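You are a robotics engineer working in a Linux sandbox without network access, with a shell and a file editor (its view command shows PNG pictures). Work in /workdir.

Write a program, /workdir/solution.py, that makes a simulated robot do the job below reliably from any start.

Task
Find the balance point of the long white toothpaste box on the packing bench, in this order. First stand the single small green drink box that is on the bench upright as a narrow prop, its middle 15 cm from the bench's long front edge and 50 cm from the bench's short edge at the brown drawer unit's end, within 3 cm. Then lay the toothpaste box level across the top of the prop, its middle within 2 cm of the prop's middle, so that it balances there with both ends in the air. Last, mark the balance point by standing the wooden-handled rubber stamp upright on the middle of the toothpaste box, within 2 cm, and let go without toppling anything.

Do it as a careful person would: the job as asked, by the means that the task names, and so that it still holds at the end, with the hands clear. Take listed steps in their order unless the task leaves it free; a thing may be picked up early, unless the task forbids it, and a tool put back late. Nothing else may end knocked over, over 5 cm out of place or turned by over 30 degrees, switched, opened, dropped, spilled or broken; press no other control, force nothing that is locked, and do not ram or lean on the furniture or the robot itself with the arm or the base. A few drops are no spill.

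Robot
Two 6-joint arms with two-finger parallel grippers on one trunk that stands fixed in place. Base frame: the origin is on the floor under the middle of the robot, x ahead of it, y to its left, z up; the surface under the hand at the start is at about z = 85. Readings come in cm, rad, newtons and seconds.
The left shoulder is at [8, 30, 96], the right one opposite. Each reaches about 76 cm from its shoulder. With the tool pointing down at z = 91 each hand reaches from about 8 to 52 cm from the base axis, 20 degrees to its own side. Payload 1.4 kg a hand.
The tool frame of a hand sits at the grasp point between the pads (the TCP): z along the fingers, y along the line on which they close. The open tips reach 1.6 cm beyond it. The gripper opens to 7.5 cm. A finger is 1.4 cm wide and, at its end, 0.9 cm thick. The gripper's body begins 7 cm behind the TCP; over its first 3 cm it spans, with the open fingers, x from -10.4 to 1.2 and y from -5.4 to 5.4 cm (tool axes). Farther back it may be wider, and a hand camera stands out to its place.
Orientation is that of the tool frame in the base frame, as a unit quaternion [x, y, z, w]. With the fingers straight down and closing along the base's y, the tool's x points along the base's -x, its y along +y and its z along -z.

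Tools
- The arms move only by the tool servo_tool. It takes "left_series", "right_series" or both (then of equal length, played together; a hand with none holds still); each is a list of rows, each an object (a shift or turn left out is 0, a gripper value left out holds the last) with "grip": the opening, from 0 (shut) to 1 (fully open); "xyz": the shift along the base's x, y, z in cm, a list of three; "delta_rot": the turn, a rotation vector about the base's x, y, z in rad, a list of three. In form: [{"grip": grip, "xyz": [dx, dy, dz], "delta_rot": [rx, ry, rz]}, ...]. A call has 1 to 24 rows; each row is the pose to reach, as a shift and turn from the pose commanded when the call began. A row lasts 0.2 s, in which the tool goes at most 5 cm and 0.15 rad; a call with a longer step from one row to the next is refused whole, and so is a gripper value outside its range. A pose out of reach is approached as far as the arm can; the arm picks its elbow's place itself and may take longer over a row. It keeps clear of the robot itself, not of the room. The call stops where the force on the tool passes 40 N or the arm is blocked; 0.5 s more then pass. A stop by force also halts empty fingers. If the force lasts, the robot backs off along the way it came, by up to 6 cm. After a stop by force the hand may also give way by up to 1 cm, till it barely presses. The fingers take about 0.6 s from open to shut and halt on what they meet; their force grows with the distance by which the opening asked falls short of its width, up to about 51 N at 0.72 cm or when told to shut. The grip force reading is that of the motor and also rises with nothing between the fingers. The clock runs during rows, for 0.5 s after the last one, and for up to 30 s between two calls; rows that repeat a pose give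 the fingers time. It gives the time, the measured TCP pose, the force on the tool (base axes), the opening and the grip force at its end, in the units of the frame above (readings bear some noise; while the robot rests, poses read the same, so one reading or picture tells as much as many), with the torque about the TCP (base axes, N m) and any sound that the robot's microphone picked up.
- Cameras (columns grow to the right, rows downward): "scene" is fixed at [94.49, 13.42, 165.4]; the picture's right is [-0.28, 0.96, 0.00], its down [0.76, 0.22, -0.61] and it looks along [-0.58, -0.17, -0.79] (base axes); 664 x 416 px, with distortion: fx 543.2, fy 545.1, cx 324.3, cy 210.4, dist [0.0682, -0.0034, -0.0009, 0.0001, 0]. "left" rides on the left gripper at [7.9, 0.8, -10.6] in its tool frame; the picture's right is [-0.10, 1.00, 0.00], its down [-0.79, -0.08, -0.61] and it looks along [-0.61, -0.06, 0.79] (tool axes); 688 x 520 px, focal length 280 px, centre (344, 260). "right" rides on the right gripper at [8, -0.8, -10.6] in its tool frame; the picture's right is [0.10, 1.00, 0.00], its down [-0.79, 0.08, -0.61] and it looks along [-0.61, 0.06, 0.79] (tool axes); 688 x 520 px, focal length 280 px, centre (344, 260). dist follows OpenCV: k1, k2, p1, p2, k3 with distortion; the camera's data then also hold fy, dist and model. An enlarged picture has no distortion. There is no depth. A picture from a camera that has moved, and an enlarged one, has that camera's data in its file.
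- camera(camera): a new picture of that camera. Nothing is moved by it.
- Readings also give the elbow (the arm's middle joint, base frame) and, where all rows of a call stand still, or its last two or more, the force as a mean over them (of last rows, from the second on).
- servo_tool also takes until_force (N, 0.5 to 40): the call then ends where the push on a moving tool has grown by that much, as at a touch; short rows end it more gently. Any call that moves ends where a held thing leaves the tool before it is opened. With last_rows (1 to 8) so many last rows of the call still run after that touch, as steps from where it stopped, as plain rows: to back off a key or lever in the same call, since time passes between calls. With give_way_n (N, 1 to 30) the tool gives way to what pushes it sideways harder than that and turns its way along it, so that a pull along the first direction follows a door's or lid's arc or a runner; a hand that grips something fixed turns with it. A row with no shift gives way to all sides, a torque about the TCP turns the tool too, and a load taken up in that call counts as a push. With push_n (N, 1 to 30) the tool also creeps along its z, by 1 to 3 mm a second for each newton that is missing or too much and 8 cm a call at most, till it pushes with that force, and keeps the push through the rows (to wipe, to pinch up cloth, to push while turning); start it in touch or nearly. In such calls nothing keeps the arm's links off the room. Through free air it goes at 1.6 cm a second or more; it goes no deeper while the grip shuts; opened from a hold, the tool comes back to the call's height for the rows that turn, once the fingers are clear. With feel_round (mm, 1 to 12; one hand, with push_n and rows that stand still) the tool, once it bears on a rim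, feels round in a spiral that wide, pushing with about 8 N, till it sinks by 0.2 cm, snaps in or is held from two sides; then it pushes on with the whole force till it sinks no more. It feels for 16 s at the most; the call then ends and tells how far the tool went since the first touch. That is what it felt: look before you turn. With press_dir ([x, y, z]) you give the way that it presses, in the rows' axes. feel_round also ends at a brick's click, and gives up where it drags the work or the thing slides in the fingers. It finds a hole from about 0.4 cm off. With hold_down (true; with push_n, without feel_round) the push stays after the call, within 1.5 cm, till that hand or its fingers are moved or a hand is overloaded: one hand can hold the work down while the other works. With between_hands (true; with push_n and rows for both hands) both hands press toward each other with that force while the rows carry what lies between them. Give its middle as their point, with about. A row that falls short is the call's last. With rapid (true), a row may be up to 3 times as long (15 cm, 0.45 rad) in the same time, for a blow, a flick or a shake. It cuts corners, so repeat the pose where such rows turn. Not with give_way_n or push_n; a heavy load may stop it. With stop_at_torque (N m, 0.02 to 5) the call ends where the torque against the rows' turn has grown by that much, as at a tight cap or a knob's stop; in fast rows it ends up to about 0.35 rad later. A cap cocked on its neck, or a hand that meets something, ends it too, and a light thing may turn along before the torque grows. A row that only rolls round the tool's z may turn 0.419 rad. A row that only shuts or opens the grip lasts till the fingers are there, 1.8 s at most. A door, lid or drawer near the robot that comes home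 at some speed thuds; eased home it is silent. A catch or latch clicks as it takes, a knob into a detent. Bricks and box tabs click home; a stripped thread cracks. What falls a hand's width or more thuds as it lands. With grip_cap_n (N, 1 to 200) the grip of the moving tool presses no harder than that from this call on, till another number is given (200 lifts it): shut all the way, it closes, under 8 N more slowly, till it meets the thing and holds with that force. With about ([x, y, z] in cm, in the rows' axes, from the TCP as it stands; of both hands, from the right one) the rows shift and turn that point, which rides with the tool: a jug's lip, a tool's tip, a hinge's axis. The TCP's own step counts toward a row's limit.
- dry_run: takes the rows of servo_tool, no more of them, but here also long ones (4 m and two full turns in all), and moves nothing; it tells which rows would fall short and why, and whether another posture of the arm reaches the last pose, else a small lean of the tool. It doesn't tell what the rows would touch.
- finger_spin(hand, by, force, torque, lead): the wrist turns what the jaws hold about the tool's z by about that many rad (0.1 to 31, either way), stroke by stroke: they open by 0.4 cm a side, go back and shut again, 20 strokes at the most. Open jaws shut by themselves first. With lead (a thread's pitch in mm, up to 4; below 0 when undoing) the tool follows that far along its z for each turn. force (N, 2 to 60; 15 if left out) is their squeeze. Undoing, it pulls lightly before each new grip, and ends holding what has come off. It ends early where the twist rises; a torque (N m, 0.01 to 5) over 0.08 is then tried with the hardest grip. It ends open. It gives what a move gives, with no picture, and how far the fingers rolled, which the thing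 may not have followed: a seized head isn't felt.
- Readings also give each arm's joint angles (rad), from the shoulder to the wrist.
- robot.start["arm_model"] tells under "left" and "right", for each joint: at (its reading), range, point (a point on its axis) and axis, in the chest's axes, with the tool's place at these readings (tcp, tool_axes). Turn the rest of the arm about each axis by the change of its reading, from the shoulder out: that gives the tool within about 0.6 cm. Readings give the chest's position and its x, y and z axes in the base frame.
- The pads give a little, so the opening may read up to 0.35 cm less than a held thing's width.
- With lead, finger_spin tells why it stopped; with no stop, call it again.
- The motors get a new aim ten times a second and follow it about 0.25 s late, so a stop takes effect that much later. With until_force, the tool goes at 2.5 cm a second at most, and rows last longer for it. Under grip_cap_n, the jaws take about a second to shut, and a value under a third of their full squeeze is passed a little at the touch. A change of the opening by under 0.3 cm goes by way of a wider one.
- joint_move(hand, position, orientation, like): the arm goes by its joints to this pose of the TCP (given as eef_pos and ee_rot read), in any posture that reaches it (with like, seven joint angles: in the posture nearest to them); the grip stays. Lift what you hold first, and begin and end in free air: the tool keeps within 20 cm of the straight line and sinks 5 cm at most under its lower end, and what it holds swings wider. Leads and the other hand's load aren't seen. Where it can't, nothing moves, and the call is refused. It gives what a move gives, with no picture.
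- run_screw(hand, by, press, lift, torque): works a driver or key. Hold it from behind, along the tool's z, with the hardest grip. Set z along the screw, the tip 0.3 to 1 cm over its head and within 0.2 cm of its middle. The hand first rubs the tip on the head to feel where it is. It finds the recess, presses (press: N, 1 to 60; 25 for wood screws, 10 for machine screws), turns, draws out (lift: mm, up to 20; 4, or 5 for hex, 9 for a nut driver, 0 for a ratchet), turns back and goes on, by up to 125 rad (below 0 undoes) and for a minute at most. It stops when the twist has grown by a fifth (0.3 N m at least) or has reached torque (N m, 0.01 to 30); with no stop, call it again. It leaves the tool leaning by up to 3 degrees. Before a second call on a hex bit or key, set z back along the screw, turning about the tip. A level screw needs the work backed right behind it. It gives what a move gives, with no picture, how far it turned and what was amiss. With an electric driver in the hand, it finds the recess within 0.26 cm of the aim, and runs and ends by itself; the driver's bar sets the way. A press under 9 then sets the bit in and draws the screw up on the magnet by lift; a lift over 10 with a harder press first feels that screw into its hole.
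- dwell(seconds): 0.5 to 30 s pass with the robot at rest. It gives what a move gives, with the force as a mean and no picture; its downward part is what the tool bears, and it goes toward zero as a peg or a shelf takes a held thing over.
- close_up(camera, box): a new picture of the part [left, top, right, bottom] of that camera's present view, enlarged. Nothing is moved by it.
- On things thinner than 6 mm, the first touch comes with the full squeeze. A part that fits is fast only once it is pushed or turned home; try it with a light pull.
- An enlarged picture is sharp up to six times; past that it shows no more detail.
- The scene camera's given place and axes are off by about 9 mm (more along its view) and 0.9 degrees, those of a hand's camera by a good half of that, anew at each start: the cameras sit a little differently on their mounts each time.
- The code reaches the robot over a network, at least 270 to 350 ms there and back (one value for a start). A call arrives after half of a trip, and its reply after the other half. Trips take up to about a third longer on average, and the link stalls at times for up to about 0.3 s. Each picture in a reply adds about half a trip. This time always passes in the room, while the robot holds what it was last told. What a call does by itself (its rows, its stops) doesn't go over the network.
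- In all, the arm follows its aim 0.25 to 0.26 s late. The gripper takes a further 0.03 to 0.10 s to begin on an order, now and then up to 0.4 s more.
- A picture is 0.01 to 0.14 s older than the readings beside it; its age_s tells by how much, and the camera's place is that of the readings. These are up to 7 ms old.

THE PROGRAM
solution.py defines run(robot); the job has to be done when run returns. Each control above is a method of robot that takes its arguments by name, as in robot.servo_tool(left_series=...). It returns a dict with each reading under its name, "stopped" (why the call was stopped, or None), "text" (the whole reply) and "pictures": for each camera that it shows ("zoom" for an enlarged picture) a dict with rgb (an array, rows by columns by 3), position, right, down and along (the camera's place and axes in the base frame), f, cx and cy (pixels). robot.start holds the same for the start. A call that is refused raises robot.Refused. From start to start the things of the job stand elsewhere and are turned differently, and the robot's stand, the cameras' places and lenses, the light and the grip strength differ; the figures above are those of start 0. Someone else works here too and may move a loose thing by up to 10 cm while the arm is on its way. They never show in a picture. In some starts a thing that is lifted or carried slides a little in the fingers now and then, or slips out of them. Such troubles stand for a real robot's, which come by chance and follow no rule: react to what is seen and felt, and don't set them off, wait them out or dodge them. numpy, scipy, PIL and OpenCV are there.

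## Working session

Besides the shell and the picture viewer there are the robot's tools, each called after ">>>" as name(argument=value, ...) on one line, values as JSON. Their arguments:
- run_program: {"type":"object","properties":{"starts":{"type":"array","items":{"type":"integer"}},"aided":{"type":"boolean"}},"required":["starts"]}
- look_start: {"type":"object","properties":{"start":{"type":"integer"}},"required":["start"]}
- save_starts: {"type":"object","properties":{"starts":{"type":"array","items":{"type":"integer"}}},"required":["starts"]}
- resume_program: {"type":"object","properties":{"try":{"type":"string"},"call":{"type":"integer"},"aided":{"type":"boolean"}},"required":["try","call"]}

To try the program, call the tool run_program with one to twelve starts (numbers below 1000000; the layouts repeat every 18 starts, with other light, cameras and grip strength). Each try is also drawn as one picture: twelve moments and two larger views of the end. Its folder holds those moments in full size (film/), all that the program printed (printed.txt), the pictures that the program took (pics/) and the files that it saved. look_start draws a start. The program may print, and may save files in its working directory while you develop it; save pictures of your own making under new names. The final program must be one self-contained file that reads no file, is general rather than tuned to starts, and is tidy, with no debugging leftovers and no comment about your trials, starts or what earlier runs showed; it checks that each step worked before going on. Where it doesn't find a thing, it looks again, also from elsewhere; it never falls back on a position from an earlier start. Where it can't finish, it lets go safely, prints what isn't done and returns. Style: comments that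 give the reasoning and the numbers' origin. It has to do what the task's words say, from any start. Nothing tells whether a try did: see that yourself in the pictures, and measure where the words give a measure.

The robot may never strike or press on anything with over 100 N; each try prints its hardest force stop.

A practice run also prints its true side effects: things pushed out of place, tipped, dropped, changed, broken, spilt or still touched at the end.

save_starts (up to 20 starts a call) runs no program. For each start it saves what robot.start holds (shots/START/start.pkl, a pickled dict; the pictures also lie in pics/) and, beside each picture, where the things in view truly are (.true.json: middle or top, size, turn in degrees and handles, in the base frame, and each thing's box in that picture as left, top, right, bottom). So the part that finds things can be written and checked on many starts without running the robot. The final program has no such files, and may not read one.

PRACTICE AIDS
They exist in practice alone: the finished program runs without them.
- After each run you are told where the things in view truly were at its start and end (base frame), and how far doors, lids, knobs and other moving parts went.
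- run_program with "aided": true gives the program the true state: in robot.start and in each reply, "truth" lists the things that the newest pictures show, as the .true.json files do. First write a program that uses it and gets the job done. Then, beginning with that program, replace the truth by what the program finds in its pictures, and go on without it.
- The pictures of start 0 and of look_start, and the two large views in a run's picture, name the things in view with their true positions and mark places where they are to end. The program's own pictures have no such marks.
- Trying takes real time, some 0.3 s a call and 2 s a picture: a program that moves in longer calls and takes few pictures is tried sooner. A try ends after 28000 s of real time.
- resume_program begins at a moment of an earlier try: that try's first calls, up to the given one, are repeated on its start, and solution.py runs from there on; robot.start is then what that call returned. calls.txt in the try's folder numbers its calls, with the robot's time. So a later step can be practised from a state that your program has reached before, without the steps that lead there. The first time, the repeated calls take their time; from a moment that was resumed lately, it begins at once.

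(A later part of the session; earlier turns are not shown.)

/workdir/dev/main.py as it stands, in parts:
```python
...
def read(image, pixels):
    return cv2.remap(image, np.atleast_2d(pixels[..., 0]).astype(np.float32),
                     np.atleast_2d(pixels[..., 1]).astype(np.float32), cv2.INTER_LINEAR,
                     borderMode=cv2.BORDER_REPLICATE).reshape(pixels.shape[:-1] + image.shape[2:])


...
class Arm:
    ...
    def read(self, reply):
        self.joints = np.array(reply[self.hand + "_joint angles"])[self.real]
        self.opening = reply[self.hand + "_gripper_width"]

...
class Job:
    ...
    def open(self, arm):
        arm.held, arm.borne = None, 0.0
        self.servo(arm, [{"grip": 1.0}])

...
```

View /workdir/view/ov.png

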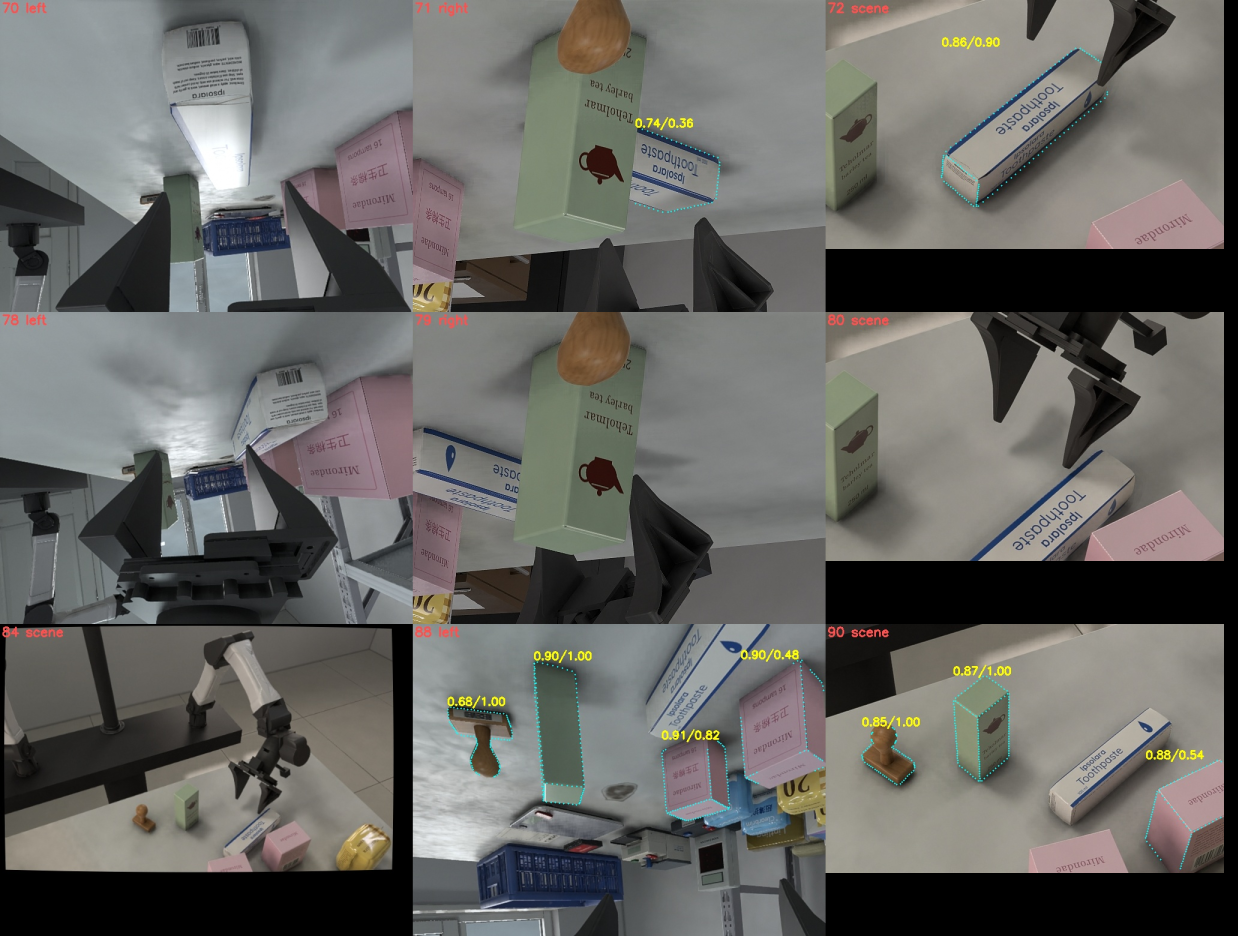

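```bash
cd /workdir; cat > dev/moves.py <<'E'
import pickle, sys, glob
import numpy as np
for run in sorted(glob.glob('/workdir/runs/' + sys.argv[1])):
    print('==', run.split('/')[-1], open(run + '/printed.txt').read().replace('\n', ' | ')[:300])
    f = open(run + '/log.pkl', 'rb'); n = -1; last = {}; st = {}
    while True:
        try: name, kw, r = pickle.load(f)
        except EOFError: break
        n += 1
        if 'left_eef_pos' in r: st = r
        held = any(0.5 < st[h + '_gripper_width'] < 7 for h in ('left', 'right'))
        for t in r.get('truth') or []:
            if 'centre' not in t: continue
            c = np.array(t['centre'], float); nm = t['name']
            near = min(np.linalg.norm(c - st[h + '_eef_pos']) + (100 if not 0.5 < st[h + '_gripper_width'] < 7 else 0) for h in ('left', 'right'))
            if nm in last and np.linalg.norm(c - last[nm]) > 0.25 and near > 5:
                print('  ', n, name, '%.1f' % st['time'], nm[:14], last[nm], '->', c, t.get('yaw'), t.get('tilt'), 'L', st['left_eef_pos'], 'R', st['right_eef_pos'], (r.get('stopped') or '')[:40])
            last[nm] = c
        if n > 330: break
E
python dev/moves.py '01[12]_*' | cut -c1-220
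```

```text
== 011_start1 Done: prop, toothpaste box and stamp stand. | calls 184 cpu 118 | 
   0 start 0.0 pink tampon bo [65.5 21.  90. ] -> [67.  5. 90.] -99.0 0 L [39.74, 30.06, 88.46] R [39.42, -30.08, 88.43] 
   0 start 0.0 yellow pad pac [74.  37.  90.4] -> [79.  19.  90.4] -95.0 0 L [39.74, 30.06, 88.46] R [39.42, -30.08, 88.43] 
   1 servo_tool 2.9 pink tampon bo [67.  5. 90.] -> [65.5 21.  90. ] -87.0 0 L [39.59, 30.12, 96.76] R [39.42, -30.1, 88.43] 
   1 servo_tool 2.9 yellow pad pac [79.  19.  90.4] -> [74.  37.  90.4] -76.0 0 L [39.59, 30.12, 96.76] R [39.42, -30.1, 88.43] 
   1 servo_tool 2.9 pink tampon bo [65.5 21.  90. ] -> [67.  5. 90.] -99.0 0 L [39.59, 30.12, 96.76] R [39.42, -30.1, 88.43] 
   1 servo_tool 2.9 yellow pad pac [74.  37.  90.4] -> [79.  19.  90.4] -95.0 0 L [39.59, 30.12, 96.76] R [39.42, -30.1, 88.43] 
   2 servo_tool 5.0 pink tampon bo [67.  5. 90.] -> [65.5 21.  90. ] -87.0 0 L [39.6, 30.12, 96.77] R [39.3, -30.11, 96.73] 
   2 servo_tool 5.0 yellow pad pac [79.  19.  90.4] -> [74.  37.  90.4] -76.0 0 L [39.6, 30.12, 96.77] R [39.3, -30.11, 96.73] 
   2 servo_tool 5.0 pink tampon bo [65.5 21.  90. ] -> [67.  5. 90.] -99.0 0 L [39.6, 30.12, 96.77] R [39.3, -30.11, 96.73] 
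   2 servo_tool 5.0 yellow pad pac [74.  37.  90.4] -> [79.  19.  90.4] -95.0 0 L [39.6, 30.12, 96.77] R [39.3, -30.11, 96.73] 
   3 servo_tool 10.0 pink tampon bo [67.  5. 90.] -> [65.5 21.  90. ] -87.0 0 L [38.24, 34.01, 113.45] R [39.31, -30.13, 96.84] 
   3 servo_tool 10.0 yellow pad pac [79.  19.  90.4] -> [74.  37.  90.4] -76.0 0 L [38.24, 34.01, 113.45] R [39.31, -30.13, 96.84] 
   15 servo_tool 43.6 pink tampon bo [65.5 21.  90. ] -> [67.  5. 90.] -99.0 0 L [40.11, 29.64, 107.27] R [38.15, -33.97, 113.42] 
   15 servo_tool 43.6 yellow pad pac [74.  37.  90.4] -> [79.  19.  90.4] -95.0 0 L [40.11, 29.64, 107.27] R [38.15, -33.97, 113.42] 
   16 camera 43.6 pink tampon bo [67.  5. 90.] -> [65.5 21.  90. ] -87.0 0 L [40.11, 29.64, 107.27] R [38.15, -33.97, 113.42] 
   16 camera 43.6 yellow pad pac [79.  19.  90.4] -> [74.  37.  90.4] -76.0 0 L [40.11, 29.64, 107.27] R [38.15, -33.97, 113.42] 
   16 camera 43.6 pink tampon bo [65.5 21.  90. ] -> [67.  5. 90.] -99.0 0 L [40.11, 29.64, 107.27] R [38.15, -33.97, 113.42] 
   16 camera 43.6 yellow pad pac [74.  37.  90.4] -> [79.  19.  90.4] -95.0 0 L [40.11, 29.64, 107.27] R [38.15, -33.97, 113.42] 
   17 servo_tool 47.0 pink tampon bo [67.  5. 90.] -> [65.5 21.  90. ] -87.0 0 L [44.29, 37.73, 106.08] R [38.14, -33.97, 113.42] 
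   17 servo_tool 47.0 yellow pad pac [79.  19.  90.4] -> [74.  37.  90.4] -76.0 0 L [44.29, 37.73, 106.08] R [38.14, -33.97, 113.42] 
   17 servo_tool 47.0 yellow pad pac [74.  37.  90.4] -> [79.  19.  90.4] -95.0 0 L [44.29, 37.73, 106.08] R [38.14, -33.97, 113.42] 
   17 servo_tool 47.0 pink tampon bo [65.5 21.  90. ] -> [67.  5. 90.] -99.0 0 L [44.29, 37.73, 106.08] R [38.14, -33.97, 113.42] 
   18 camera 47.0 pink tampon bo [67.  5. 90.] -> [65.5 21.  90. ] -87.0 0 L [44.29, 37.73, 106.08] R [38.14, -33.97, 113.42] 
   18 camera 47.0 yellow pad pac [79.  19.  90.4] -> [74.  37.  90.4] -76.0 0 L [44.29, 37.73, 106.08] R [38.14, -33.97, 113.42] 
   18 camera 47.0 yellow pad pac [74.  37.  90.4] -> [79.  19.  90.4] -95.0 0 L [44.29, 37.73, 106.08] R [38.14, -33.97, 113.42] 
   18 camera 47.0 pink tampon bo [65.5 21.  90. ] -> [67.  5. 90.] -99.0 0 L [44.29, 37.73, 106.08] R [38.14, -33.97, 113.42] 
   19 servo_tool 53.6 pink tampon bo [67.  5. 90.] -> [65.5 21.  90. ] -87.0 0 L [38.59, 34.36, 112.87] R [38.14, -33.97, 113.43] 
   19 servo_tool 53.6 yellow pad pac [79.  19.  90.4] -> [74.  37.  90.4] -76.0 0 L [38.59, 34.36, 112.87] R [38.14, -33.97, 113.43] 
   20 servo_tool 61.0 pink tampon bo [65.5 21.  90. ] -> [67.  5. 90.] -99.0 0 L [38.57, 34.4, 112.86] R [52.2, -1.42, 100.13] 
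   20 servo_tool 61.0 pink tampon bo [67.  5. 90.] -> [65.5 21.  90. ] -87.0 0 L [38.57, 34.4, 112.86] R [52.2, -1.42, 100.13] 
   20 servo_tool 61.0 yellow pad pac [74.  37.  90.4] -> [79.  19.  90.4] -95.0 0 L [38.57, 34.4, 112.86] R [52.2, -1.42, 100.13] 
   20 servo_tool 61.0 yellow pad pac [79.  19.  90.4] -> [74.  37.  90.4] -76.0 0 L [38.57, 34.4, 112.86] R [52.2, -1.42, 100.13] 
   20 servo_tool 61.0 blue liner pac [81.   1.  89.1] -> [94.   2.  89.1] -97.0 0 L [38.57, 34.4, 112.86] R [52.2, -1.42, 100.13] 
   21 camera 61.0 pink tampon bo [65.5 21.  90. ] -> [67.  5. 90.] -99.0 0 L [38.57, 34.4, 112.86] R [52.2, -1.42, 100.13] 
   21 camera 61.0 pink tampon bo [67.  5. 90.] -> [65.5 21.  90. ] -87.0 0 L [38.57, 34.4, 112.86] R [52.2, -1.42, 100.13] 
   21 camera 61.0 blue liner pac [94.   2.  89.1] -> [81.   1.  89.1] -86.0 0 L [38.57, 34.4, 112.86] R [52.2, -1.42, 100.13] 
   21 camera 61.0 yellow pad pac [74.  37.  90.4] -> [79.  19.  90.4] -95.0 0 L [38.57, 34.4, 112.86] R [52.2, -1.42, 100.13] 
   21 camera 61.0 yellow pad pac [79.  19.  90.4] -> [74.  37.  90.4] -76.0 0 L [38.57, 34.4, 112.86] R [52.2, -1.42, 100.13] 
   21 camera 61.0 blue liner pac [81.   1.  89.1] -> [94.   2.  89.1] -97.0 0 L [38.57, 34.4, 112.86] R [52.2, -1.42, 100.13] 
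   22 close_up 61.0 pink tampon bo [65.5 21.  90. ] -> [67.  5. 90.] -99.0 0 L [38.57, 34.4, 112.86] R [52.2, -1.42, 100.13] 
   22 close_up 61.0 pink tampon bo [67.  5. 90.] -> [65.5 21.  90. ] -87.0 0 L [38.57, 34.4, 112.86] R [52.2, -1.42, 100.13] 
   22 close_up 61.0 blue liner pac [94.   2.  89.1] -> [81.   1.  89.1] -86.0 0 L [38.57, 34.4, 112.86] R [52.2, -1.42, 100.13] 
   22 close_up 61.0 yellow pad pac [74.  37.  90.4] -> [79.  19.  90.4] -95.0 0 L [38.57, 34.4, 112.86] R [52.2, -1.42, 100.13] 
   22 close_up 61.0 yellow pad pac [79.  19.  90.4] -> [74.  37.  90.4] -76.0 0 L [38.57, 34.4, 112.86] R [52.2, -1.42, 100.13] 
   22 close_up 61.0 blue liner pac [81.   1.  89.1] -> [94.   2.  89.1] -97.0 0 L [38.57, 34.4, 112.86] R [52.2, -1.42, 100.13] 
   23 close_up 61.0 pink tampon bo [65.5 21.  90. ] -> [67.  5. 90.] -99.0 0 L [38.57, 34.4, 112.86] R [52.2, -1.42, 100.13] 
   23 close_up 61.0 pink tampon bo [67.  5. 90.] -> [65.5 21.  90. ] -87.0 0 L [38.57, 34.4, 112.86] R [52.2, -1.42, 100.13] 
   23 close_up 61.0 blue liner pac [94.   2.  89.1] -> [81.   1.  89.1] -86.0 0 L [38.57, 34.4, 112.86] R [52.2, -1.42, 100.13] 
   23 close_up 61.0 yellow pad pac [74.  37.  90.4] -> [79.  19.  90.4] -95.0 0 L [38.57, 34.4, 112.86] R [52.2, -1.42, 100.13] 
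   23 close_up 61.0 yellow pad pac [79.  19.  90.4] -> [74.  37.  90.4] -76.0 0 L [38.57, 34.4, 112.86] R [52.2, -1.42, 100.13] 
   23 close_up 61.0 blue liner pac [81.   1.  89.1] -> [94.   2.  89.1] -97.0 0 L [38.57, 34.4, 112.86] R [52.2, -1.42, 100.13] 
   24 servo_tool 64.9 pink tampon bo [65.5 21.  90. ] -> [67.  5. 90.] -99.0 0 L [38.57, 34.4, 112.86] R [53.17, -1.53, 97.13] 
   24 servo_tool 64.9 pink tampon bo [67.  5. 90.] -> [65.5 21.  90. ] -87.0 0 L [38.57, 34.4, 112.86] R [53.17, -1.53, 97.13] 
   24 servo_tool 64.9 blue liner pac [94.   2.  89.1] -> [81.   1.  89.1] -86.0 0 L [38.57, 34.4, 112.86] R [53.17, -1.53, 97.13] 
   24 servo_tool 64.9 yellow pad pac [74.  37.  90.4] -> [79.  19.  90.4] -95.0 0 L [38.57, 34.4, 112.86] R [53.17, -1.53, 97.13] 
   24 servo_tool 64.9 yellow pad pac [79.  19.  90.4] -> [74.  37.  90.4] -76.0 0 L [38.57, 34.4, 112.86] R [53.17, -1.53, 97.13] 
   24 servo_tool 64.9 blue liner pac [81.   1.  89.1] -> [94.   2.  89.1] -97.0 0 L [38.57, 34.4, 112.86] R [53.17, -1.53, 97.13] 
   25 camera 64.9 pink tampon bo [65.5 21.  90. ] -> [67.  5. 90.] -99.0 0 L [38.57, 34.4, 112.86] R [53.17, -1.53, 97.13] 
   25 camera 64.9 pink tampon bo [67.  5. 90.] -> [65.5 21.  90. ] -87.0 0 L [38.57, 34.4, 112.86] R [53.17, -1.53, 97.13] 
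   25 camera 64.9 blue liner pac [94.   2.  89.1] -> [81.   1.  89.1] -86.0 0 L [38.57, 34.4, 112.86] R [53.17, -1.53, 97.13] 
   25 camera 64.9 yellow pad pac [74.  37.  90.4] -> [79.  19.  90.4] -95.0 0 L [38.57, 34.4, 112.86] R [53.17, -1.53, 97.13] 
   25 camera 64.9 yellow pad pac [79.  19.  90.4] -> [74.  37.  90.4] -76.0 0 L [38.57, 34.4, 112.86] R [53.17, -1.53, 97.13] 
   25 camera 64.9 blue liner pac [81.   1.  89.1] -> [94.   2.  89.1] -97.0 0 L [38.57, 34.4, 112.86] R [53.17, -1.53, 97.13] 
   26 close_up 64.9 pink tampon bo [65.5 21.  90. ] -> [67.  5. 90.] -99.0 0 L [38.57, 34.4, 112.86] R [53.17, -1.53, 97.13] 
   26 close_up 64.9 pink tampon bo [67.  5. 90.] -> [65.5 21.  90. ] -87.0 0 L [38.57, 34.4, 112.86] R [53.17, -1.53, 97.13] 
   26 close_up 64.9 blue liner pac [94.   2.  89.1] -> [81.   1.  89.1] -86.0 0 L [38.57, 34.4, 112.86] R [53.17, -1.53, 97.13] 
   26 close_up 64.9 yellow pad pac [74.  37.  90.4] -> [79.  19.  90.4] -95.0 0 L [38.57, 34.4, 112.86] R [53.17, -1.53, 97.13] 
   26 close_up 64.9 yellow pad pac [79.  19.  90.4] -> [74.  37.  90.4] -76.0 0 L [38.57, 34.4, 112.86] R [53.17, -1.53, 97.13] 
   26 close_up 64.9 blue liner pac [81.   1.  89.1] -> [94.   2.  89.1] -97.0 0 L [38.57, 34.4, 112.86] R [53.17, -1.53, 97.13] 
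   27 close_up 64.9 pink tampon bo [65.5 21.  90. ] -> [67.  5. 90.] -99.0 0 L [38.57, 34.4, 112.86] R [53.17, -1.53, 97.13] 
   27 close_up 64.9 pink tampon bo [67.  5. 90.] -> [65.5 21.  90. ] -87.0 0 L [38.57, 34.4, 112.86] R [53.17, -1.53, 97.13] 
   27 close_up 64.9 blue liner pac [94.   2.  89.1] -> [81.   1.  89.1] -86.0 0 L [38.57, 34.4, 112.86] R [53.17, -1.53, 97.13] 
   27 close_up 64.9 yellow pad pac [74.  37.  90.4] -> [79.  19.  90.4] -95.0 0 L [38.57, 34.4, 112.86] R [53.17, -1.53, 97.13] 
   27 close_up 64.9 yellow pad pac [79.  19.  90.4] -> [74.  37.  90.4] -76.0 0 L [38.57, 34.4, 112.86] R [53.17, -1.53, 97.13] 
   27 close_up 64.9 blue liner pac [81.   1.  89.1] -> [94.   2.  89.1] -97.0 0 L [38.57, 34.4, 112.86] R [53.17, -1.53, 97.13] 
   28 servo_tool 68.3 pink tampon bo [65.5 21.  90. ] -> [67.  5. 90.] -99.0 0 L [38.56, 34.41, 112.86] R [53.35, -1.92, 96.38] 
   28 servo_tool 68.3 pink tampon bo [67.  5. 90.] -> [65.5 21.  90. ] -87.0 0 L [38.56, 34.41, 112.86] R [53.35, -1.92, 96.38] 
   28 servo_tool 68.3 blue liner pac [94.   2.  89.1] -> [81.   1.  89.1] -86.0 0 L [38.56, 34.41, 112.86] R [53.35, -1.92, 96.38] 
   28 servo_tool 68.3 yellow pad pac [74.  37.  90.4] -> [79.  19.  90.4] -95.0 0 L [38.56, 34.41, 112.86] R [53.35, -1.92, 96.38] 
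   28 servo_tool 68.3 yellow pad pac [79.  19.  90.4] -> [74.  37.  90.4] -76.0 0 L [38.56, 34.41, 112.86] R [53.35, -1.92, 96.38] 
   28 servo_tool 68.3 blue liner pac [81.   1.  89.1] -> [94.   2.  89.1] -97.0 0 L [38.56, 34.41, 112.86] R [53.35, -1.92, 96.38] 
   29 servo_tool 69.4 pink tampon bo [65.5 21.  90. ] -> [67.  5. 90.] -99.0 0 L [38.56, 34.41, 112.86] R [53.49, -1.96, 96.76] 
   29 servo_tool 69.4 pink tampon bo [67.  5. 90.] -> [65.5 21.  90. ] -87.0 0 L [38.56, 34.41, 112.86] R [53.49, -1.96, 96.76] 
   29 servo_tool 69.4 blue liner pac [94.   2.  89.1] -> [81.   1.  89.1] -86.0 0 L [38.56, 34.41, 112.86] R [53.49, -1.96, 96.76] 
   29 servo_tool 69.4 yellow pad pac [74.  37.  90.4] -> [79.  19.  90.4] -95.0 0 L [38.56, 34.41, 112.86] R [53.49, -1.96, 96.76] 
   29 servo_tool 69.4 yellow pad pac [79.  19.  90.4] -> [74.  37.  90.4] -76.0 0 L [38.56, 34.41, 112.86] R [53.49, -1.96, 96.76] 
   29 servo_tool 69.4 blue liner pac [81.   1.  89.1] -> [94.   2.  89.1] -97.0 0 L [38.56, 34.41, 112.86] R [53.49, -1.96, 96.76] 
   30 servo_tool 71.7 pink tampon bo [65.5 21.  90. ] -> [67.  5. 90.] -99.0 0 L [38.56, 34.41, 112.86] R [58.1, 1.48, 93.7] 
   30 servo_tool 71.7 pink tampon bo [67.  5. 90.] -> [65.5 21.  90. ] -87.0 0 L [38.56, 34.41, 112.86] R [58.1, 1.48, 93.7] 
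   30 servo_tool 71.7 blue liner pac [94.   2.  89.1] -> [81.   1.  89.1] -86.0 0 L [38.56, 34.41, 112.86] R [58.1, 1.48, 93.7] 
   30 servo_tool 71.7 yellow pad pac [74.  37.  90.4] -> [79.  19.  90.4] -95.0 0 L [38.56, 34.41, 112.86] R [58.1, 1.48, 93.7] 
   30 servo_tool 71.7 blue liner pac [81.   1.  89.1] -> [94.   2.  89.1] -97.0 0 L [38.56, 34.41, 112.86] R [58.1, 1.48, 93.7] 
   30 servo_tool 71.7 yellow pad pac [79.  19.  90.4] -> [74.  37.  90.4] -76.0 0 L [38.56, 34.41, 112.86] R [58.1, 1.48, 93.7] 
   30 servo_tool 71.7 yellow pad pac [74.  37.  90.4] -> [93.  20.  90.4] -82.0 0 L [38.56, 34.41, 112.86] R [58.1, 1.48, 93.7] 
   31 servo_tool 72.8 pink tampon bo [65.5 21.  90. ] -> [67.  5. 90.] -99.0 0 L [38.55, 34.41, 112.86] R [57.83, 1.99, 93.74] 
   31 servo_tool 72.8 pink tampon bo [67.  5. 90.] -> [65.5 21.  90. ] -87.0 0 L [38.55, 34.41, 112.86] R [57.83, 1.99, 93.74] 
   31 servo_tool 72.8 blue liner pac [94.   2.  89.1] -> [81.   1.  89.1] -86.0 0 L [38.55, 34.41, 112.86] R [57.83, 1.99, 93.74] 
   31 servo_tool 72.8 yellow pad pac [93.  20.  90.4] -> [79.  19.  90.4] -95.0 0 L [38.55, 34.41, 112.86] R [57.83, 1.99, 93.74] 
   31 servo_tool 72.8 blue liner pac [81.   1.  89.1] -> [94.   2.  89.1] -97.0 0 L [38.55, 34.41, 112.86] R [57.83, 1.99, 93.74] 
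   31 servo_tool 72.8 yellow pad pac [79.  19.  90.4] -> [74.  37.  90.4] -76.0 0 L [38.55, 34.41, 112.86] R [57.83, 1.99, 93.74] 
   31 servo_tool 72.8 yellow pad pac [74.  37.  90.4] -> [93.  20.  90.4] -82.0 0 L [38.55, 34.41, 112.86] R [57.83, 1.99, 93.74] 
   32 camera 72.8 pink tampon bo [65.5 21.  90. ] -> [67.  5. 90.] -99.0 0 L [38.55, 34.41, 112.86] R [57.83, 1.99, 93.74] 
   32 camera 72.8 pink tampon bo [67.  5. 90.] -> [65.5 21.  90. ] -87.0 0 L [38.55, 34.41, 112.86] R [57.83, 1.99, 93.74] 
   32 camera 72.8 blue liner pac [94.   2.  89.1] -> [81.   1.  89.1] -86.0 0 L [38.55, 34.41, 112.86] R [57.83, 1.99, 93.74] 
   32 camera 72.8 yellow pad pac [93.  20.  90.4] -> [79.  19.  90.4] -95.0 0 L [38.55, 34.41, 112.86] R [57.83, 1.99, 93.74] 
   32 camera 72.8 blue liner pac [81.   1.  89.1] -> [94.   2.  89.1] -97.0 0 L [38.55, 34.41, 112.86] R [57.83, 1.99, 93.74] 
   32 camera 72.8 yellow pad pac [79.  19.  90.4] -> [74.  37.  90.4] -76.0 0 L [38.55, 34.41, 112.86] R [57.83, 1.99, 93.74] 
   32 camera 72.8 yellow pad pac [74.  37.  90.4] -> [93.  20.  90.4] -82.0 0 L [38.55, 34.41, 112.86] R [57.83, 1.99, 93.74] 
   33 close_up 72.8 pink tampon bo [65.5 21.  90. ] -> [67.  5. 90.] -99.0 0 L [38.55, 34.41, 112.86] R [57.83, 1.99, 93.74] 
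   33 close_up 72.8 pink tampon bo [67.  5. 90.] -> [65.5 21.  90. ] -87.0 0 L [38.55, 34.41, 112.86] R [57.83, 1.99, 93.74] 
   33 close_up 72.8 blue liner pac [94.   2.  89.1] -> [81.   1.  89.1] -86.0 0 L [38.55, 34.41, 112.86] R [57.83, 1.99, 93.74] 
   33 close_up 72.8 yellow pad pac [93.  20.  90.4] -> [79.  19.  90.4] -95.0 0 L [38.55, 34.41, 112.86] R [57.83, 1.99, 93.74] 
   33 close_up 72.8 blue liner pac [81.   1.  89.1] -> [94.   2.  89.1] -97.0 0 L [38.55, 34.41, 112.86] R [57.83, 1.99, 93.74] 
   33 close_up 72.8 yellow pad pac [79.  19.  90.4] -> [74.  37.  90.4] -76.0 0 L [38.55, 34.41, 112.86] R [57.83, 1.99, 93.74] 
   33 close_up 72.8 yellow pad pac [74.  37.  90.4] -> [93.  20.  90.4] -82.0 0 L [38.55, 34.41, 112.86] R [57.83, 1.99, 93.74] 
   34 close_up 72.8 pink tampon bo [65.5 21.  90. ] -> [67.  5. 90.] -99.0 0 L [38.55, 34.41, 112.86] R [57.83, 1.99, 93.74] 
   34 close_up 72.8 pink tampon bo [67.  5. 90.] -> [65.5 21.  90. ] -87.0 0 L [38.55, 34.41, 112.86] R [57.83, 1.99, 93.74] 
< truncated lines 119-10568 >
...11.94, 96.19] 
   248 servo_tool 406.0 pink tampon bo [70.5 26.  90. ] -> [72. 10. 90.] -99.0 0 L [39.23, 35.09, 112.72] R [48.72, 11.96, 95.67] 
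   248 servo_tool 406.0 pink tampon bo [72. 10. 90.] -> [70.5 26.  90. ] -87.0 0 L [39.23, 35.09, 112.72] R [48.72, 11.96, 95.67] 
   248 servo_tool 406.0 yellow pad pac [79.  42.  90.4] -> [84.  24.  90.4] -95.0 0 L [39.23, 35.09, 112.72] R [48.72, 11.96, 95.67] 
   248 servo_tool 406.0 yellow pad pac [84.  24.  90.4] -> [79.  42.  90.4] -76.0 0 L [39.23, 35.09, 112.72] R [48.72, 11.96, 95.67] 
   249 camera 406.0 pink tampon bo [70.5 26.  90. ] -> [72. 10. 90.] -99.0 0 L [39.23, 35.09, 112.72] R [48.72, 11.96, 95.67] 
   249 camera 406.0 pink tampon bo [72. 10. 90.] -> [70.5 26.  90. ] -87.0 0 L [39.23, 35.09, 112.72] R [48.72, 11.96, 95.67] 
   249 camera 406.0 yellow pad pac [79.  42.  90.4] -> [84.  24.  90.4] -95.0 0 L [39.23, 35.09, 112.72] R [48.72, 11.96, 95.67] 
   249 camera 406.0 yellow pad pac [84.  24.  90.4] -> [79.  42.  90.4] -76.0 0 L [39.23, 35.09, 112.72] R [48.72, 11.96, 95.67] 
   250 close_up 406.0 pink tampon bo [70.5 26.  90. ] -> [72. 10. 90.] -99.0 0 L [39.23, 35.09, 112.72] R [48.72, 11.96, 95.67] 
   250 close_up 406.0 pink tampon bo [72. 10. 90.] -> [70.5 26.  90. ] -87.0 0 L [39.23, 35.09, 112.72] R [48.72, 11.96, 95.67] 
   250 close_up 406.0 yellow pad pac [79.  42.  90.4] -> [84.  24.  90.4] -95.0 0 L [39.23, 35.09, 112.72] R [48.72, 11.96, 95.67] 
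   250 close_up 406.0 yellow pad pac [84.  24.  90.4] -> [79.  42.  90.4] -76.0 0 L [39.23, 35.09, 112.72] R [48.72, 11.96, 95.67] 
   251 close_up 406.0 pink tampon bo [70.5 26.  90. ] -> [72. 10. 90.] -99.0 0 L [39.23, 35.09, 112.72] R [48.72, 11.96, 95.67] 
   251 close_up 406.0 pink tampon bo [72. 10. 90.] -> [70.5 26.  90. ] -87.0 0 L [39.23, 35.09, 112.72] R [48.72, 11.96, 95.67] 
   251 close_up 406.0 yellow pad pac [79.  42.  90.4] -> [84.  24.  90.4] -95.0 0 L [39.23, 35.09, 112.72] R [48.72, 11.96, 95.67] 
   251 close_up 406.0 yellow pad pac [84.  24.  90.4] -> [79.  42.  90.4] -76.0 0 L [39.23, 35.09, 112.72] R [48.72, 11.96, 95.67] 
   252 servo_tool 415.2 pink tampon bo [70.5 26.  90. ] -> [72. 10. 90.] -99.0 0 L [39.23, 35.08, 112.73] R [48.85, 11.86, 97.13] 
   252 servo_tool 415.2 pink tampon bo [72. 10. 90.] -> [70.5 26.  90. ] -87.0 0 L [39.23, 35.08, 112.73] R [48.85, 11.86, 97.13] 
   252 servo_tool 415.2 yellow pad pac [79.  42.  90.4] -> [84.  24.  90.4] -95.0 0 L [39.23, 35.08, 112.73] R [48.85, 11.86, 97.13] 
   252 servo_tool 415.2 yellow pad pac [84.  24.  90.4] -> [79.  42.  90.4] -76.0 0 L [39.23, 35.08, 112.73] R [48.85, 11.86, 97.13] 
   253 close_up 415.2 pink tampon bo [70.5 26.  90. ] -> [72. 10. 90.] -99.0 0 L [39.23, 35.08, 112.73] R [48.85, 11.86, 97.13] 
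   253 close_up 415.2 pink tampon bo [72. 10. 90.] -> [70.5 26.  90. ] -87.0 0 L [39.23, 35.08, 112.73] R [48.85, 11.86, 97.13] 
   253 close_up 415.2 yellow pad pac [79.  42.  90.4] -> [84.  24.  90.4] -95.0 0 L [39.23, 35.08, 112.73] R [48.85, 11.86, 97.13] 
   253 close_up 415.2 yellow pad pac [84.  24.  90.4] -> [79.  42.  90.4] -76.0 0 L [39.23, 35.08, 112.73] R [48.85, 11.86, 97.13] 
   254 camera 415.2 pink tampon bo [70.5 26.  90. ] -> [72. 10. 90.] -99.0 0 L [39.23, 35.08, 112.73] R [48.85, 11.86, 97.13] 
   254 camera 415.2 pink tampon bo [72. 10. 90.] -> [70.5 26.  90. ] -87.0 0 L [39.23, 35.08, 112.73] R [48.85, 11.86, 97.13] 
   254 camera 415.2 yellow pad pac [79.  42.  90.4] -> [84.  24.  90.4] -95.0 0 L [39.23, 35.08, 112.73] R [48.85, 11.86, 97.13] 
   254 camera 415.2 yellow pad pac [84.  24.  90.4] -> [79.  42.  90.4] -76.0 0 L [39.23, 35.08, 112.73] R [48.85, 11.86, 97.13] 
   255 close_up 415.2 pink tampon bo [70.5 26.  90. ] -> [72. 10. 90.] -99.0 0 L [39.23, 35.08, 112.73] R [48.85, 11.86, 97.13] 
   255 close_up 415.2 pink tampon bo [72. 10. 90.] -> [70.5 26.  90. ] -87.0 0 L [39.23, 35.08, 112.73] R [48.85, 11.86, 97.13] 
   255 close_up 415.2 yellow pad pac [79.  42.  90.4] -> [84.  24.  90.4] -95.0 0 L [39.23, 35.08, 112.73] R [48.85, 11.86, 97.13] 
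   255 close_up 415.2 yellow pad pac [84.  24.  90.4] -> [79.  42.  90.4] -76.0 0 L [39.23, 35.08, 112.73] R [48.85, 11.86, 97.13] 
   256 camera 415.2 pink tampon bo [70.5 26.  90. ] -> [72. 10. 90.] -99.0 0 L [39.23, 35.08, 112.73] R [48.85, 11.86, 97.13] 
   256 camera 415.2 pink tampon bo [72. 10. 90.] -> [70.5 26.  90. ] -87.0 0 L [39.23, 35.08, 112.73] R [48.85, 11.86, 97.13] 
   256 camera 415.2 yellow pad pac [79.  42.  90.4] -> [84.  24.  90.4] -95.0 0 L [39.23, 35.08, 112.73] R [48.85, 11.86, 97.13] 
   256 camera 415.2 yellow pad pac [84.  24.  90.4] -> [79.  42.  90.4] -76.0 0 L [39.23, 35.08, 112.73] R [48.85, 11.86, 97.13] 
   257 close_up 415.2 pink tampon bo [70.5 26.  90. ] -> [72. 10. 90.] -99.0 0 L [39.23, 35.08, 112.73] R [48.85, 11.86, 97.13] 
   257 close_up 415.2 pink tampon bo [72. 10. 90.] -> [70.5 26.  90. ] -87.0 0 L [39.23, 35.08, 112.73] R [48.85, 11.86, 97.13] 
   257 close_up 415.2 yellow pad pac [79.  42.  90.4] -> [84.  24.  90.4] -95.0 0 L [39.23, 35.08, 112.73] R [48.85, 11.86, 97.13] 
   257 close_up 415.2 yellow pad pac [84.  24.  90.4] -> [79.  42.  90.4] -76.0 0 L [39.23, 35.08, 112.73] R [48.85, 11.86, 97.13] 
   258 close_up 415.2 pink tampon bo [70.5 26.  90. ] -> [72. 10. 90.] -99.0 0 L [39.23, 35.08, 112.73] R [48.85, 11.86, 97.13] 
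   258 close_up 415.2 pink tampon bo [72. 10. 90.] -> [70.5 26.  90. ] -87.0 0 L [39.23, 35.08, 112.73] R [48.85, 11.86, 97.13] 
   258 close_up 415.2 yellow pad pac [79.  42.  90.4] -> [84.  24.  90.4] -95.0 0 L [39.23, 35.08, 112.73] R [48.85, 11.86, 97.13] 
   258 close_up 415.2 yellow pad pac [84.  24.  90.4] -> [79.  42.  90.4] -76.0 0 L [39.23, 35.08, 112.73] R [48.85, 11.86, 97.13] 
   259 servo_tool 430.5 pink tampon bo [70.5 26.  90. ] -> [72. 10. 90.] -99.0 0 L [39.23, 35.08, 112.73] R [36.44, -6.34, 97.35] 
   260 servo_tool 434.1 pink tampon bo [72. 10. 90.] -> [70.5 26.  90. ] -87.0 0 L [39.23, 35.08, 112.73] R [44.69, -25.64, 98.22] 
   314 servo_tool 536.8 pink tampon bo [70.5 26.  90. ] -> [72. 10. 90.] -99.0 0 L [39.23, 35.07, 112.74] R [36.59, -6.93, 98.6] 
   315 servo_tool 540.8 pink tampon bo [72. 10. 90.] -> [70.5 26.  90. ] -87.0 0 L [39.23, 35.07, 112.74] R [48.5, 11.78, 98.86] 
   315 servo_tool 540.8 yellow pad pac [79.  42.  90.4] -> [84.  24.  90.4] -95.0 0 L [39.23, 35.07, 112.74] R [48.5, 11.78, 98.86] 
   315 servo_tool 540.8 yellow pad pac [84.  24.  90.4] -> [79.  42.  90.4] -76.0 0 L [39.23, 35.07, 112.74] R [48.5, 11.78, 98.86] 
   316 camera 540.8 pink tampon bo [70.5 26.  90. ] -> [72. 10. 90.] -99.0 0 L [39.23, 35.07, 112.74] R [48.5, 11.78, 98.86] 
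   316 camera 540.8 pink tampon bo [72. 10. 90.] -> [70.5 26.  90. ] -87.0 0 L [39.23, 35.07, 112.74] R [48.5, 11.78, 98.86] 
   316 camera 540.8 yellow pad pac [79.  42.  90.4] -> [84.  24.  90.4] -95.0 0 L [39.23, 35.07, 112.74] R [48.5, 11.78, 98.86] 
   316 camera 540.8 yellow pad pac [84.  24.  90.4] -> [79.  42.  90.4] -76.0 0 L [39.23, 35.07, 112.74] R [48.5, 11.78, 98.86] 
   317 close_up 540.8 pink tampon bo [70.5 26.  90. ] -> [72. 10. 90.] -99.0 0 L [39.23, 35.07, 112.74] R [48.5, 11.78, 98.86] 
   317 close_up 540.8 pink tampon bo [72. 10. 90.] -> [70.5 26.  90. ] -87.0 0 L [39.23, 35.07, 112.74] R [48.5, 11.78, 98.86] 
   317 close_up 540.8 yellow pad pac [79.  42.  90.4] -> [84.  24.  90.4] -95.0 0 L [39.23, 35.07, 112.74] R [48.5, 11.78, 98.86] 
   317 close_up 540.8 yellow pad pac [84.  24.  90.4] -> [79.  42.  90.4] -76.0 0 L [39.23, 35.07, 112.74] R [48.5, 11.78, 98.86] 
   318 close_up 540.8 pink tampon bo [70.5 26.  90. ] -> [72. 10. 90.] -99.0 0 L [39.23, 35.07, 112.74] R [48.5, 11.78, 98.86] 
   318 close_up 540.8 pink tampon bo [72. 10. 90.] -> [70.5 26.  90. ] -87.0 0 L [39.23, 35.07, 112.74] R [48.5, 11.78, 98.86] 
   318 close_up 540.8 yellow pad pac [79.  42.  90.4] -> [84.  24.  90.4] -95.0 0 L [39.23, 35.07, 112.74] R [48.5, 11.78, 98.86] 
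   318 close_up 540.8 yellow pad pac [84.  24.  90.4] -> [79.  42.  90.4] -76.0 0 L [39.23, 35.07, 112.74] R [48.5, 11.78, 98.86] 
   319 servo_tool 548.4 pink tampon bo [70.5 26.  90. ] -> [72. 10. 90.] -99.0 0 L [39.23, 35.07, 112.74] R [48.71, 11.83, 97.74] 
   319 servo_tool 548.4 pink tampon bo [72. 10. 90.] -> [70.5 26.  90. ] -87.0 0 L [39.23, 35.07, 112.74] R [48.71, 11.83, 97.74] 
   319 servo_tool 548.4 yellow pad pac [79.  42.  90.4] -> [84.  24.  90.4] -95.0 0 L [39.23, 35.07, 112.74] R [48.71, 11.83, 97.74] 
   319 servo_tool 548.4 yellow pad pac [84.  24.  90.4] -> [79.  42.  90.4] -76.0 0 L [39.23, 35.07, 112.74] R [48.71, 11.83, 97.74] 
   320 servo_tool 549.4 pink tampon bo [70.5 26.  90. ] -> [72. 10. 90.] -99.0 0 L [39.23, 35.07, 112.74] R [48.71, 11.58, 96.71] 
   320 servo_tool 549.4 pink tampon bo [72. 10. 90.] -> [70.5 26.  90. ] -87.0 0 L [39.23, 35.07, 112.74] R [48.71, 11.58, 96.71] 
   320 servo_tool 549.4 yellow pad pac [79.  42.  90.4] -> [84.  24.  90.4] -95.0 0 L [39.23, 35.07, 112.74] R [48.71, 11.58, 96.71] 
   320 servo_tool 549.4 yellow pad pac [84.  24.  90.4] -> [79.  42.  90.4] -76.0 0 L [39.23, 35.07, 112.74] R [48.71, 11.58, 96.71] 
   321 servo_tool 550.4 pink tampon bo [70.5 26.  90. ] -> [72. 10. 90.] -99.0 0 L [39.23, 35.07, 112.74] R [48.7, 11.62, 96.81] 
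   321 servo_tool 550.4 pink tampon bo [72. 10. 90.] -> [70.5 26.  90. ] -87.0 0 L [39.23, 35.07, 112.74] R [48.7, 11.62, 96.81] 
   321 servo_tool 550.4 yellow pad pac [79.  42.  90.4] -> [84.  24.  90.4] -95.0 0 L [39.23, 35.07, 112.74] R [48.7, 11.62, 96.81] 
   321 servo_tool 550.4 yellow pad pac [84.  24.  90.4] -> [79.  42.  90.4] -76.0 0 L [39.23, 35.07, 112.74] R [48.7, 11.62, 96.81] 
   322 servo_tool 551.5 pink tampon bo [70.5 26.  90. ] -> [72. 10. 90.] -99.0 0 L [39.23, 35.07, 112.74] R [48.78, 11.65, 97.1] 
   322 servo_tool 551.5 pink tampon bo [72. 10. 90.] -> [70.5 26.  90. ] -87.0 0 L [39.23, 35.07, 112.74] R [48.78, 11.65, 97.1] 
   322 servo_tool 551.5 yellow pad pac [79.  42.  90.4] -> [84.  24.  90.4] -95.0 0 L [39.23, 35.07, 112.74] R [48.78, 11.65, 97.1] 
   322 servo_tool 551.5 yellow pad pac [84.  24.  90.4] -> [79.  42.  90.4] -76.0 0 L [39.23, 35.07, 112.74] R [48.78, 11.65, 97.1] 
   323 camera 551.5 pink tampon bo [70.5 26.  90. ] -> [72. 10. 90.] -99.0 0 L [39.23, 35.07, 112.74] R [48.78, 11.65, 97.1] 
   323 camera 551.5 pink tampon bo [72. 10. 90.] -> [70.5 26.  90. ] -87.0 0 L [39.23, 35.07, 112.74] R [48.78, 11.65, 97.1] 
   323 camera 551.5 yellow pad pac [79.  42.  90.4] -> [84.  24.  90.4] -95.0 0 L [39.23, 35.07, 112.74] R [48.78, 11.65, 97.1] 
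   323 camera 551.5 yellow pad pac [84.  24.  90.4] -> [79.  42.  90.4] -76.0 0 L [39.23, 35.07, 112.74] R [48.78, 11.65, 97.1] 
   324 close_up 551.5 pink tampon bo [70.5 26.  90. ] -> [72. 10. 90.] -99.0 0 L [39.23, 35.07, 112.74] R [48.78, 11.65, 97.1] 
   324 close_up 551.5 pink tampon bo [72. 10. 90.] -> [70.5 26.  90. ] -87.0 0 L [39.23, 35.07, 112.74] R [48.78, 11.65, 97.1] 
   324 close_up 551.5 yellow pad pac [79.  42.  90.4] -> [84.  24.  90.4] -95.0 0 L [39.23, 35.07, 112.74] R [48.78, 11.65, 97.1] 
   324 close_up 551.5 yellow pad pac [84.  24.  90.4] -> [79.  42.  90.4] -76.0 0 L [39.23, 35.07, 112.74] R [48.78, 11.65, 97.1] 
   325 close_up 551.5 pink tampon bo [70.5 26.  90. ] -> [72. 10. 90.] -99.0 0 L [39.23, 35.07, 112.74] R [48.78, 11.65, 97.1] 
   325 close_up 551.5 pink tampon bo [72. 10. 90.] -> [70.5 26.  90. ] -87.0 0 L [39.23, 35.07, 112.74] R [48.78, 11.65, 97.1] 
   325 close_up 551.5 yellow pad pac [79.  42.  90.4] -> [84.  24.  90.4] -95.0 0 L [39.23, 35.07, 112.74] R [48.78, 11.65, 97.1] 
   325 close_up 551.5 yellow pad pac [84.  24.  90.4] -> [79.  42.  90.4] -76.0 0 L [39.23, 35.07, 112.74] R [48.78, 11.65, 97.1] 
   326 servo_tool 558.5 pink tampon bo [70.5 26.  90. ] -> [72. 10. 90.] -99.0 0 L [39.23, 35.07, 112.74] R [49.01, 11.8, 96.2] 
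   326 servo_tool 558.5 pink tampon bo [72. 10. 90.] -> [70.5 26.  90. ] -87.0 0 L [39.23, 35.07, 112.74] R [49.01, 11.8, 96.2] 
   326 servo_tool 558.5 yellow pad pac [79.  42.  90.4] -> [84.  24.  90.4] -95.0 0 L [39.23, 35.07, 112.74] R [49.01, 11.8, 96.2] 
   326 servo_tool 558.5 yellow pad pac [84.  24.  90.4] -> [79.  42.  90.4] -76.0 0 L [39.23, 35.07, 112.74] R [49.01, 11.8, 96.2] 
   327 servo_tool 559.6 pink tampon bo [70.5 26.  90. ] -> [72. 10. 90.] -99.0 0 L [39.23, 35.07, 112.74] R [48.92, 11.65, 95.42] 
   327 servo_tool 559.6 pink tampon bo [72. 10. 90.] -> [70.5 26.  90. ] -87.0 0 L [39.23, 35.07, 112.74] R [48.92, 11.65, 95.42] 
   327 servo_tool 559.6 yellow pad pac [79.  42.  90.4] -> [84.  24.  90.4] -95.0 0 L [39.23, 35.07, 112.74] R [48.92, 11.65, 95.42] 
   327 servo_tool 559.6 yellow pad pac [84.  24.  90.4] -> [79.  42.  90.4] -76.0 0 L [39.23, 35.07, 112.74] R [48.92, 11.65, 95.42] 
   328 servo_tool 560.6 pink tampon bo [70.5 26.  90. ] -> [72. 10. 90.] -99.0 0 L [39.23, 35.07, 112.74] R [48.85, 11.6, 95.4] 
   328 servo_tool 560.6 pink tampon bo [72. 10. 90.] -> [70.5 26.  90. ] -87.0 0 L [39.23, 35.07, 112.74] R [48.85, 11.6, 95.4] 
   328 servo_tool 560.6 yellow pad pac [79.  42.  90.4] -> [84.  24.  90.4] -95.0 0 L [39.23, 35.07, 112.74] R [48.85, 11.6, 95.4] 
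   328 servo_tool 560.6 yellow pad pac [84.  24.  90.4] -> [79.  42.  90.4] -76.0 0 L [39.23, 35.07, 112.74] R [48.85, 11.6, 95.4] 
   329 servo_tool 561.7 pink tampon bo [70.5 26.  90. ] -> [72. 10. 90.] -99.0 0 L [39.23, 35.07, 112.74] R [48.72, 11.58, 95.51] 
   329 servo_tool 561.7 pink tampon bo [72. 10. 90.] -> [70.5 26.  90. ] -87.0 0 L [39.23, 35.07, 112.74] R [48.72, 11.58, 95.51] 
   329 servo_tool 561.7 yellow pad pac [79.  42.  90.4] -> [84.  24.  90.4] -95.0 0 L [39.23, 35.07, 112.74] R [48.72, 11.58, 95.51] 
   329 servo_tool 561.7 yellow pad pac [84.  24.  90.4] -> [79.  42.  90.4] -76.0 0 L [39.23, 35.07, 112.74] R [48.72, 11.58, 95.51] 
   330 camera 561.7 pink tampon bo [70.5 26.  90. ] -> [72. 10. 90.] -99.0 0 L [39.23, 35.07, 112.74] R [48.72, 11.58, 95.51] 
   330 camera 561.7 pink tampon bo [72. 10. 90.] -> [70.5 26.  90. ] -87.0 0 L [39.23, 35.07, 112.74] R [48.72, 11.58, 95.51] 
   330 camera 561.7 yellow pad pac [79.  42.  90.4] -> [84.  24.  90.4] -95.0 0 L [39.23, 35.07, 112.74] R [48.72, 11.58, 95.51] 
   330 camera 561.7 yellow pad pac [84.  24.  90.4] -> [79.  42.  90.4] -76.0 0 L [39.23, 35.07, 112.74] R [48.72, 11.58, 95.51] 
   331 close_up 561.7 pink tampon bo [70.5 26.  90. ] -> [72. 10. 90.] -99.0 0 L [39.23, 35.07, 112.74] R [48.72, 11.58, 95.51] 
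   331 close_up 561.7 pink tampon bo [72. 10. 90.] -> [70.5 26.  90. ] -87.0 0 L [39.23, 35.07, 112.74] R [48.72, 11.58, 95.51] 
   331 close_up 561.7 yellow pad pac [79.  42.  90.4] -> [84.  24.  90.4] -95.0 0 L [39.23, 35.07, 112.74] R [48.72, 11.58, 95.51] 
   331 close_up 561.7 yellow pad pac [84.  24.  90.4] -> [79.  42.  90.4] -76.0 0 L [39.23, 35.07, 112.74] R [48.72, 11.58, 95.51] 
```

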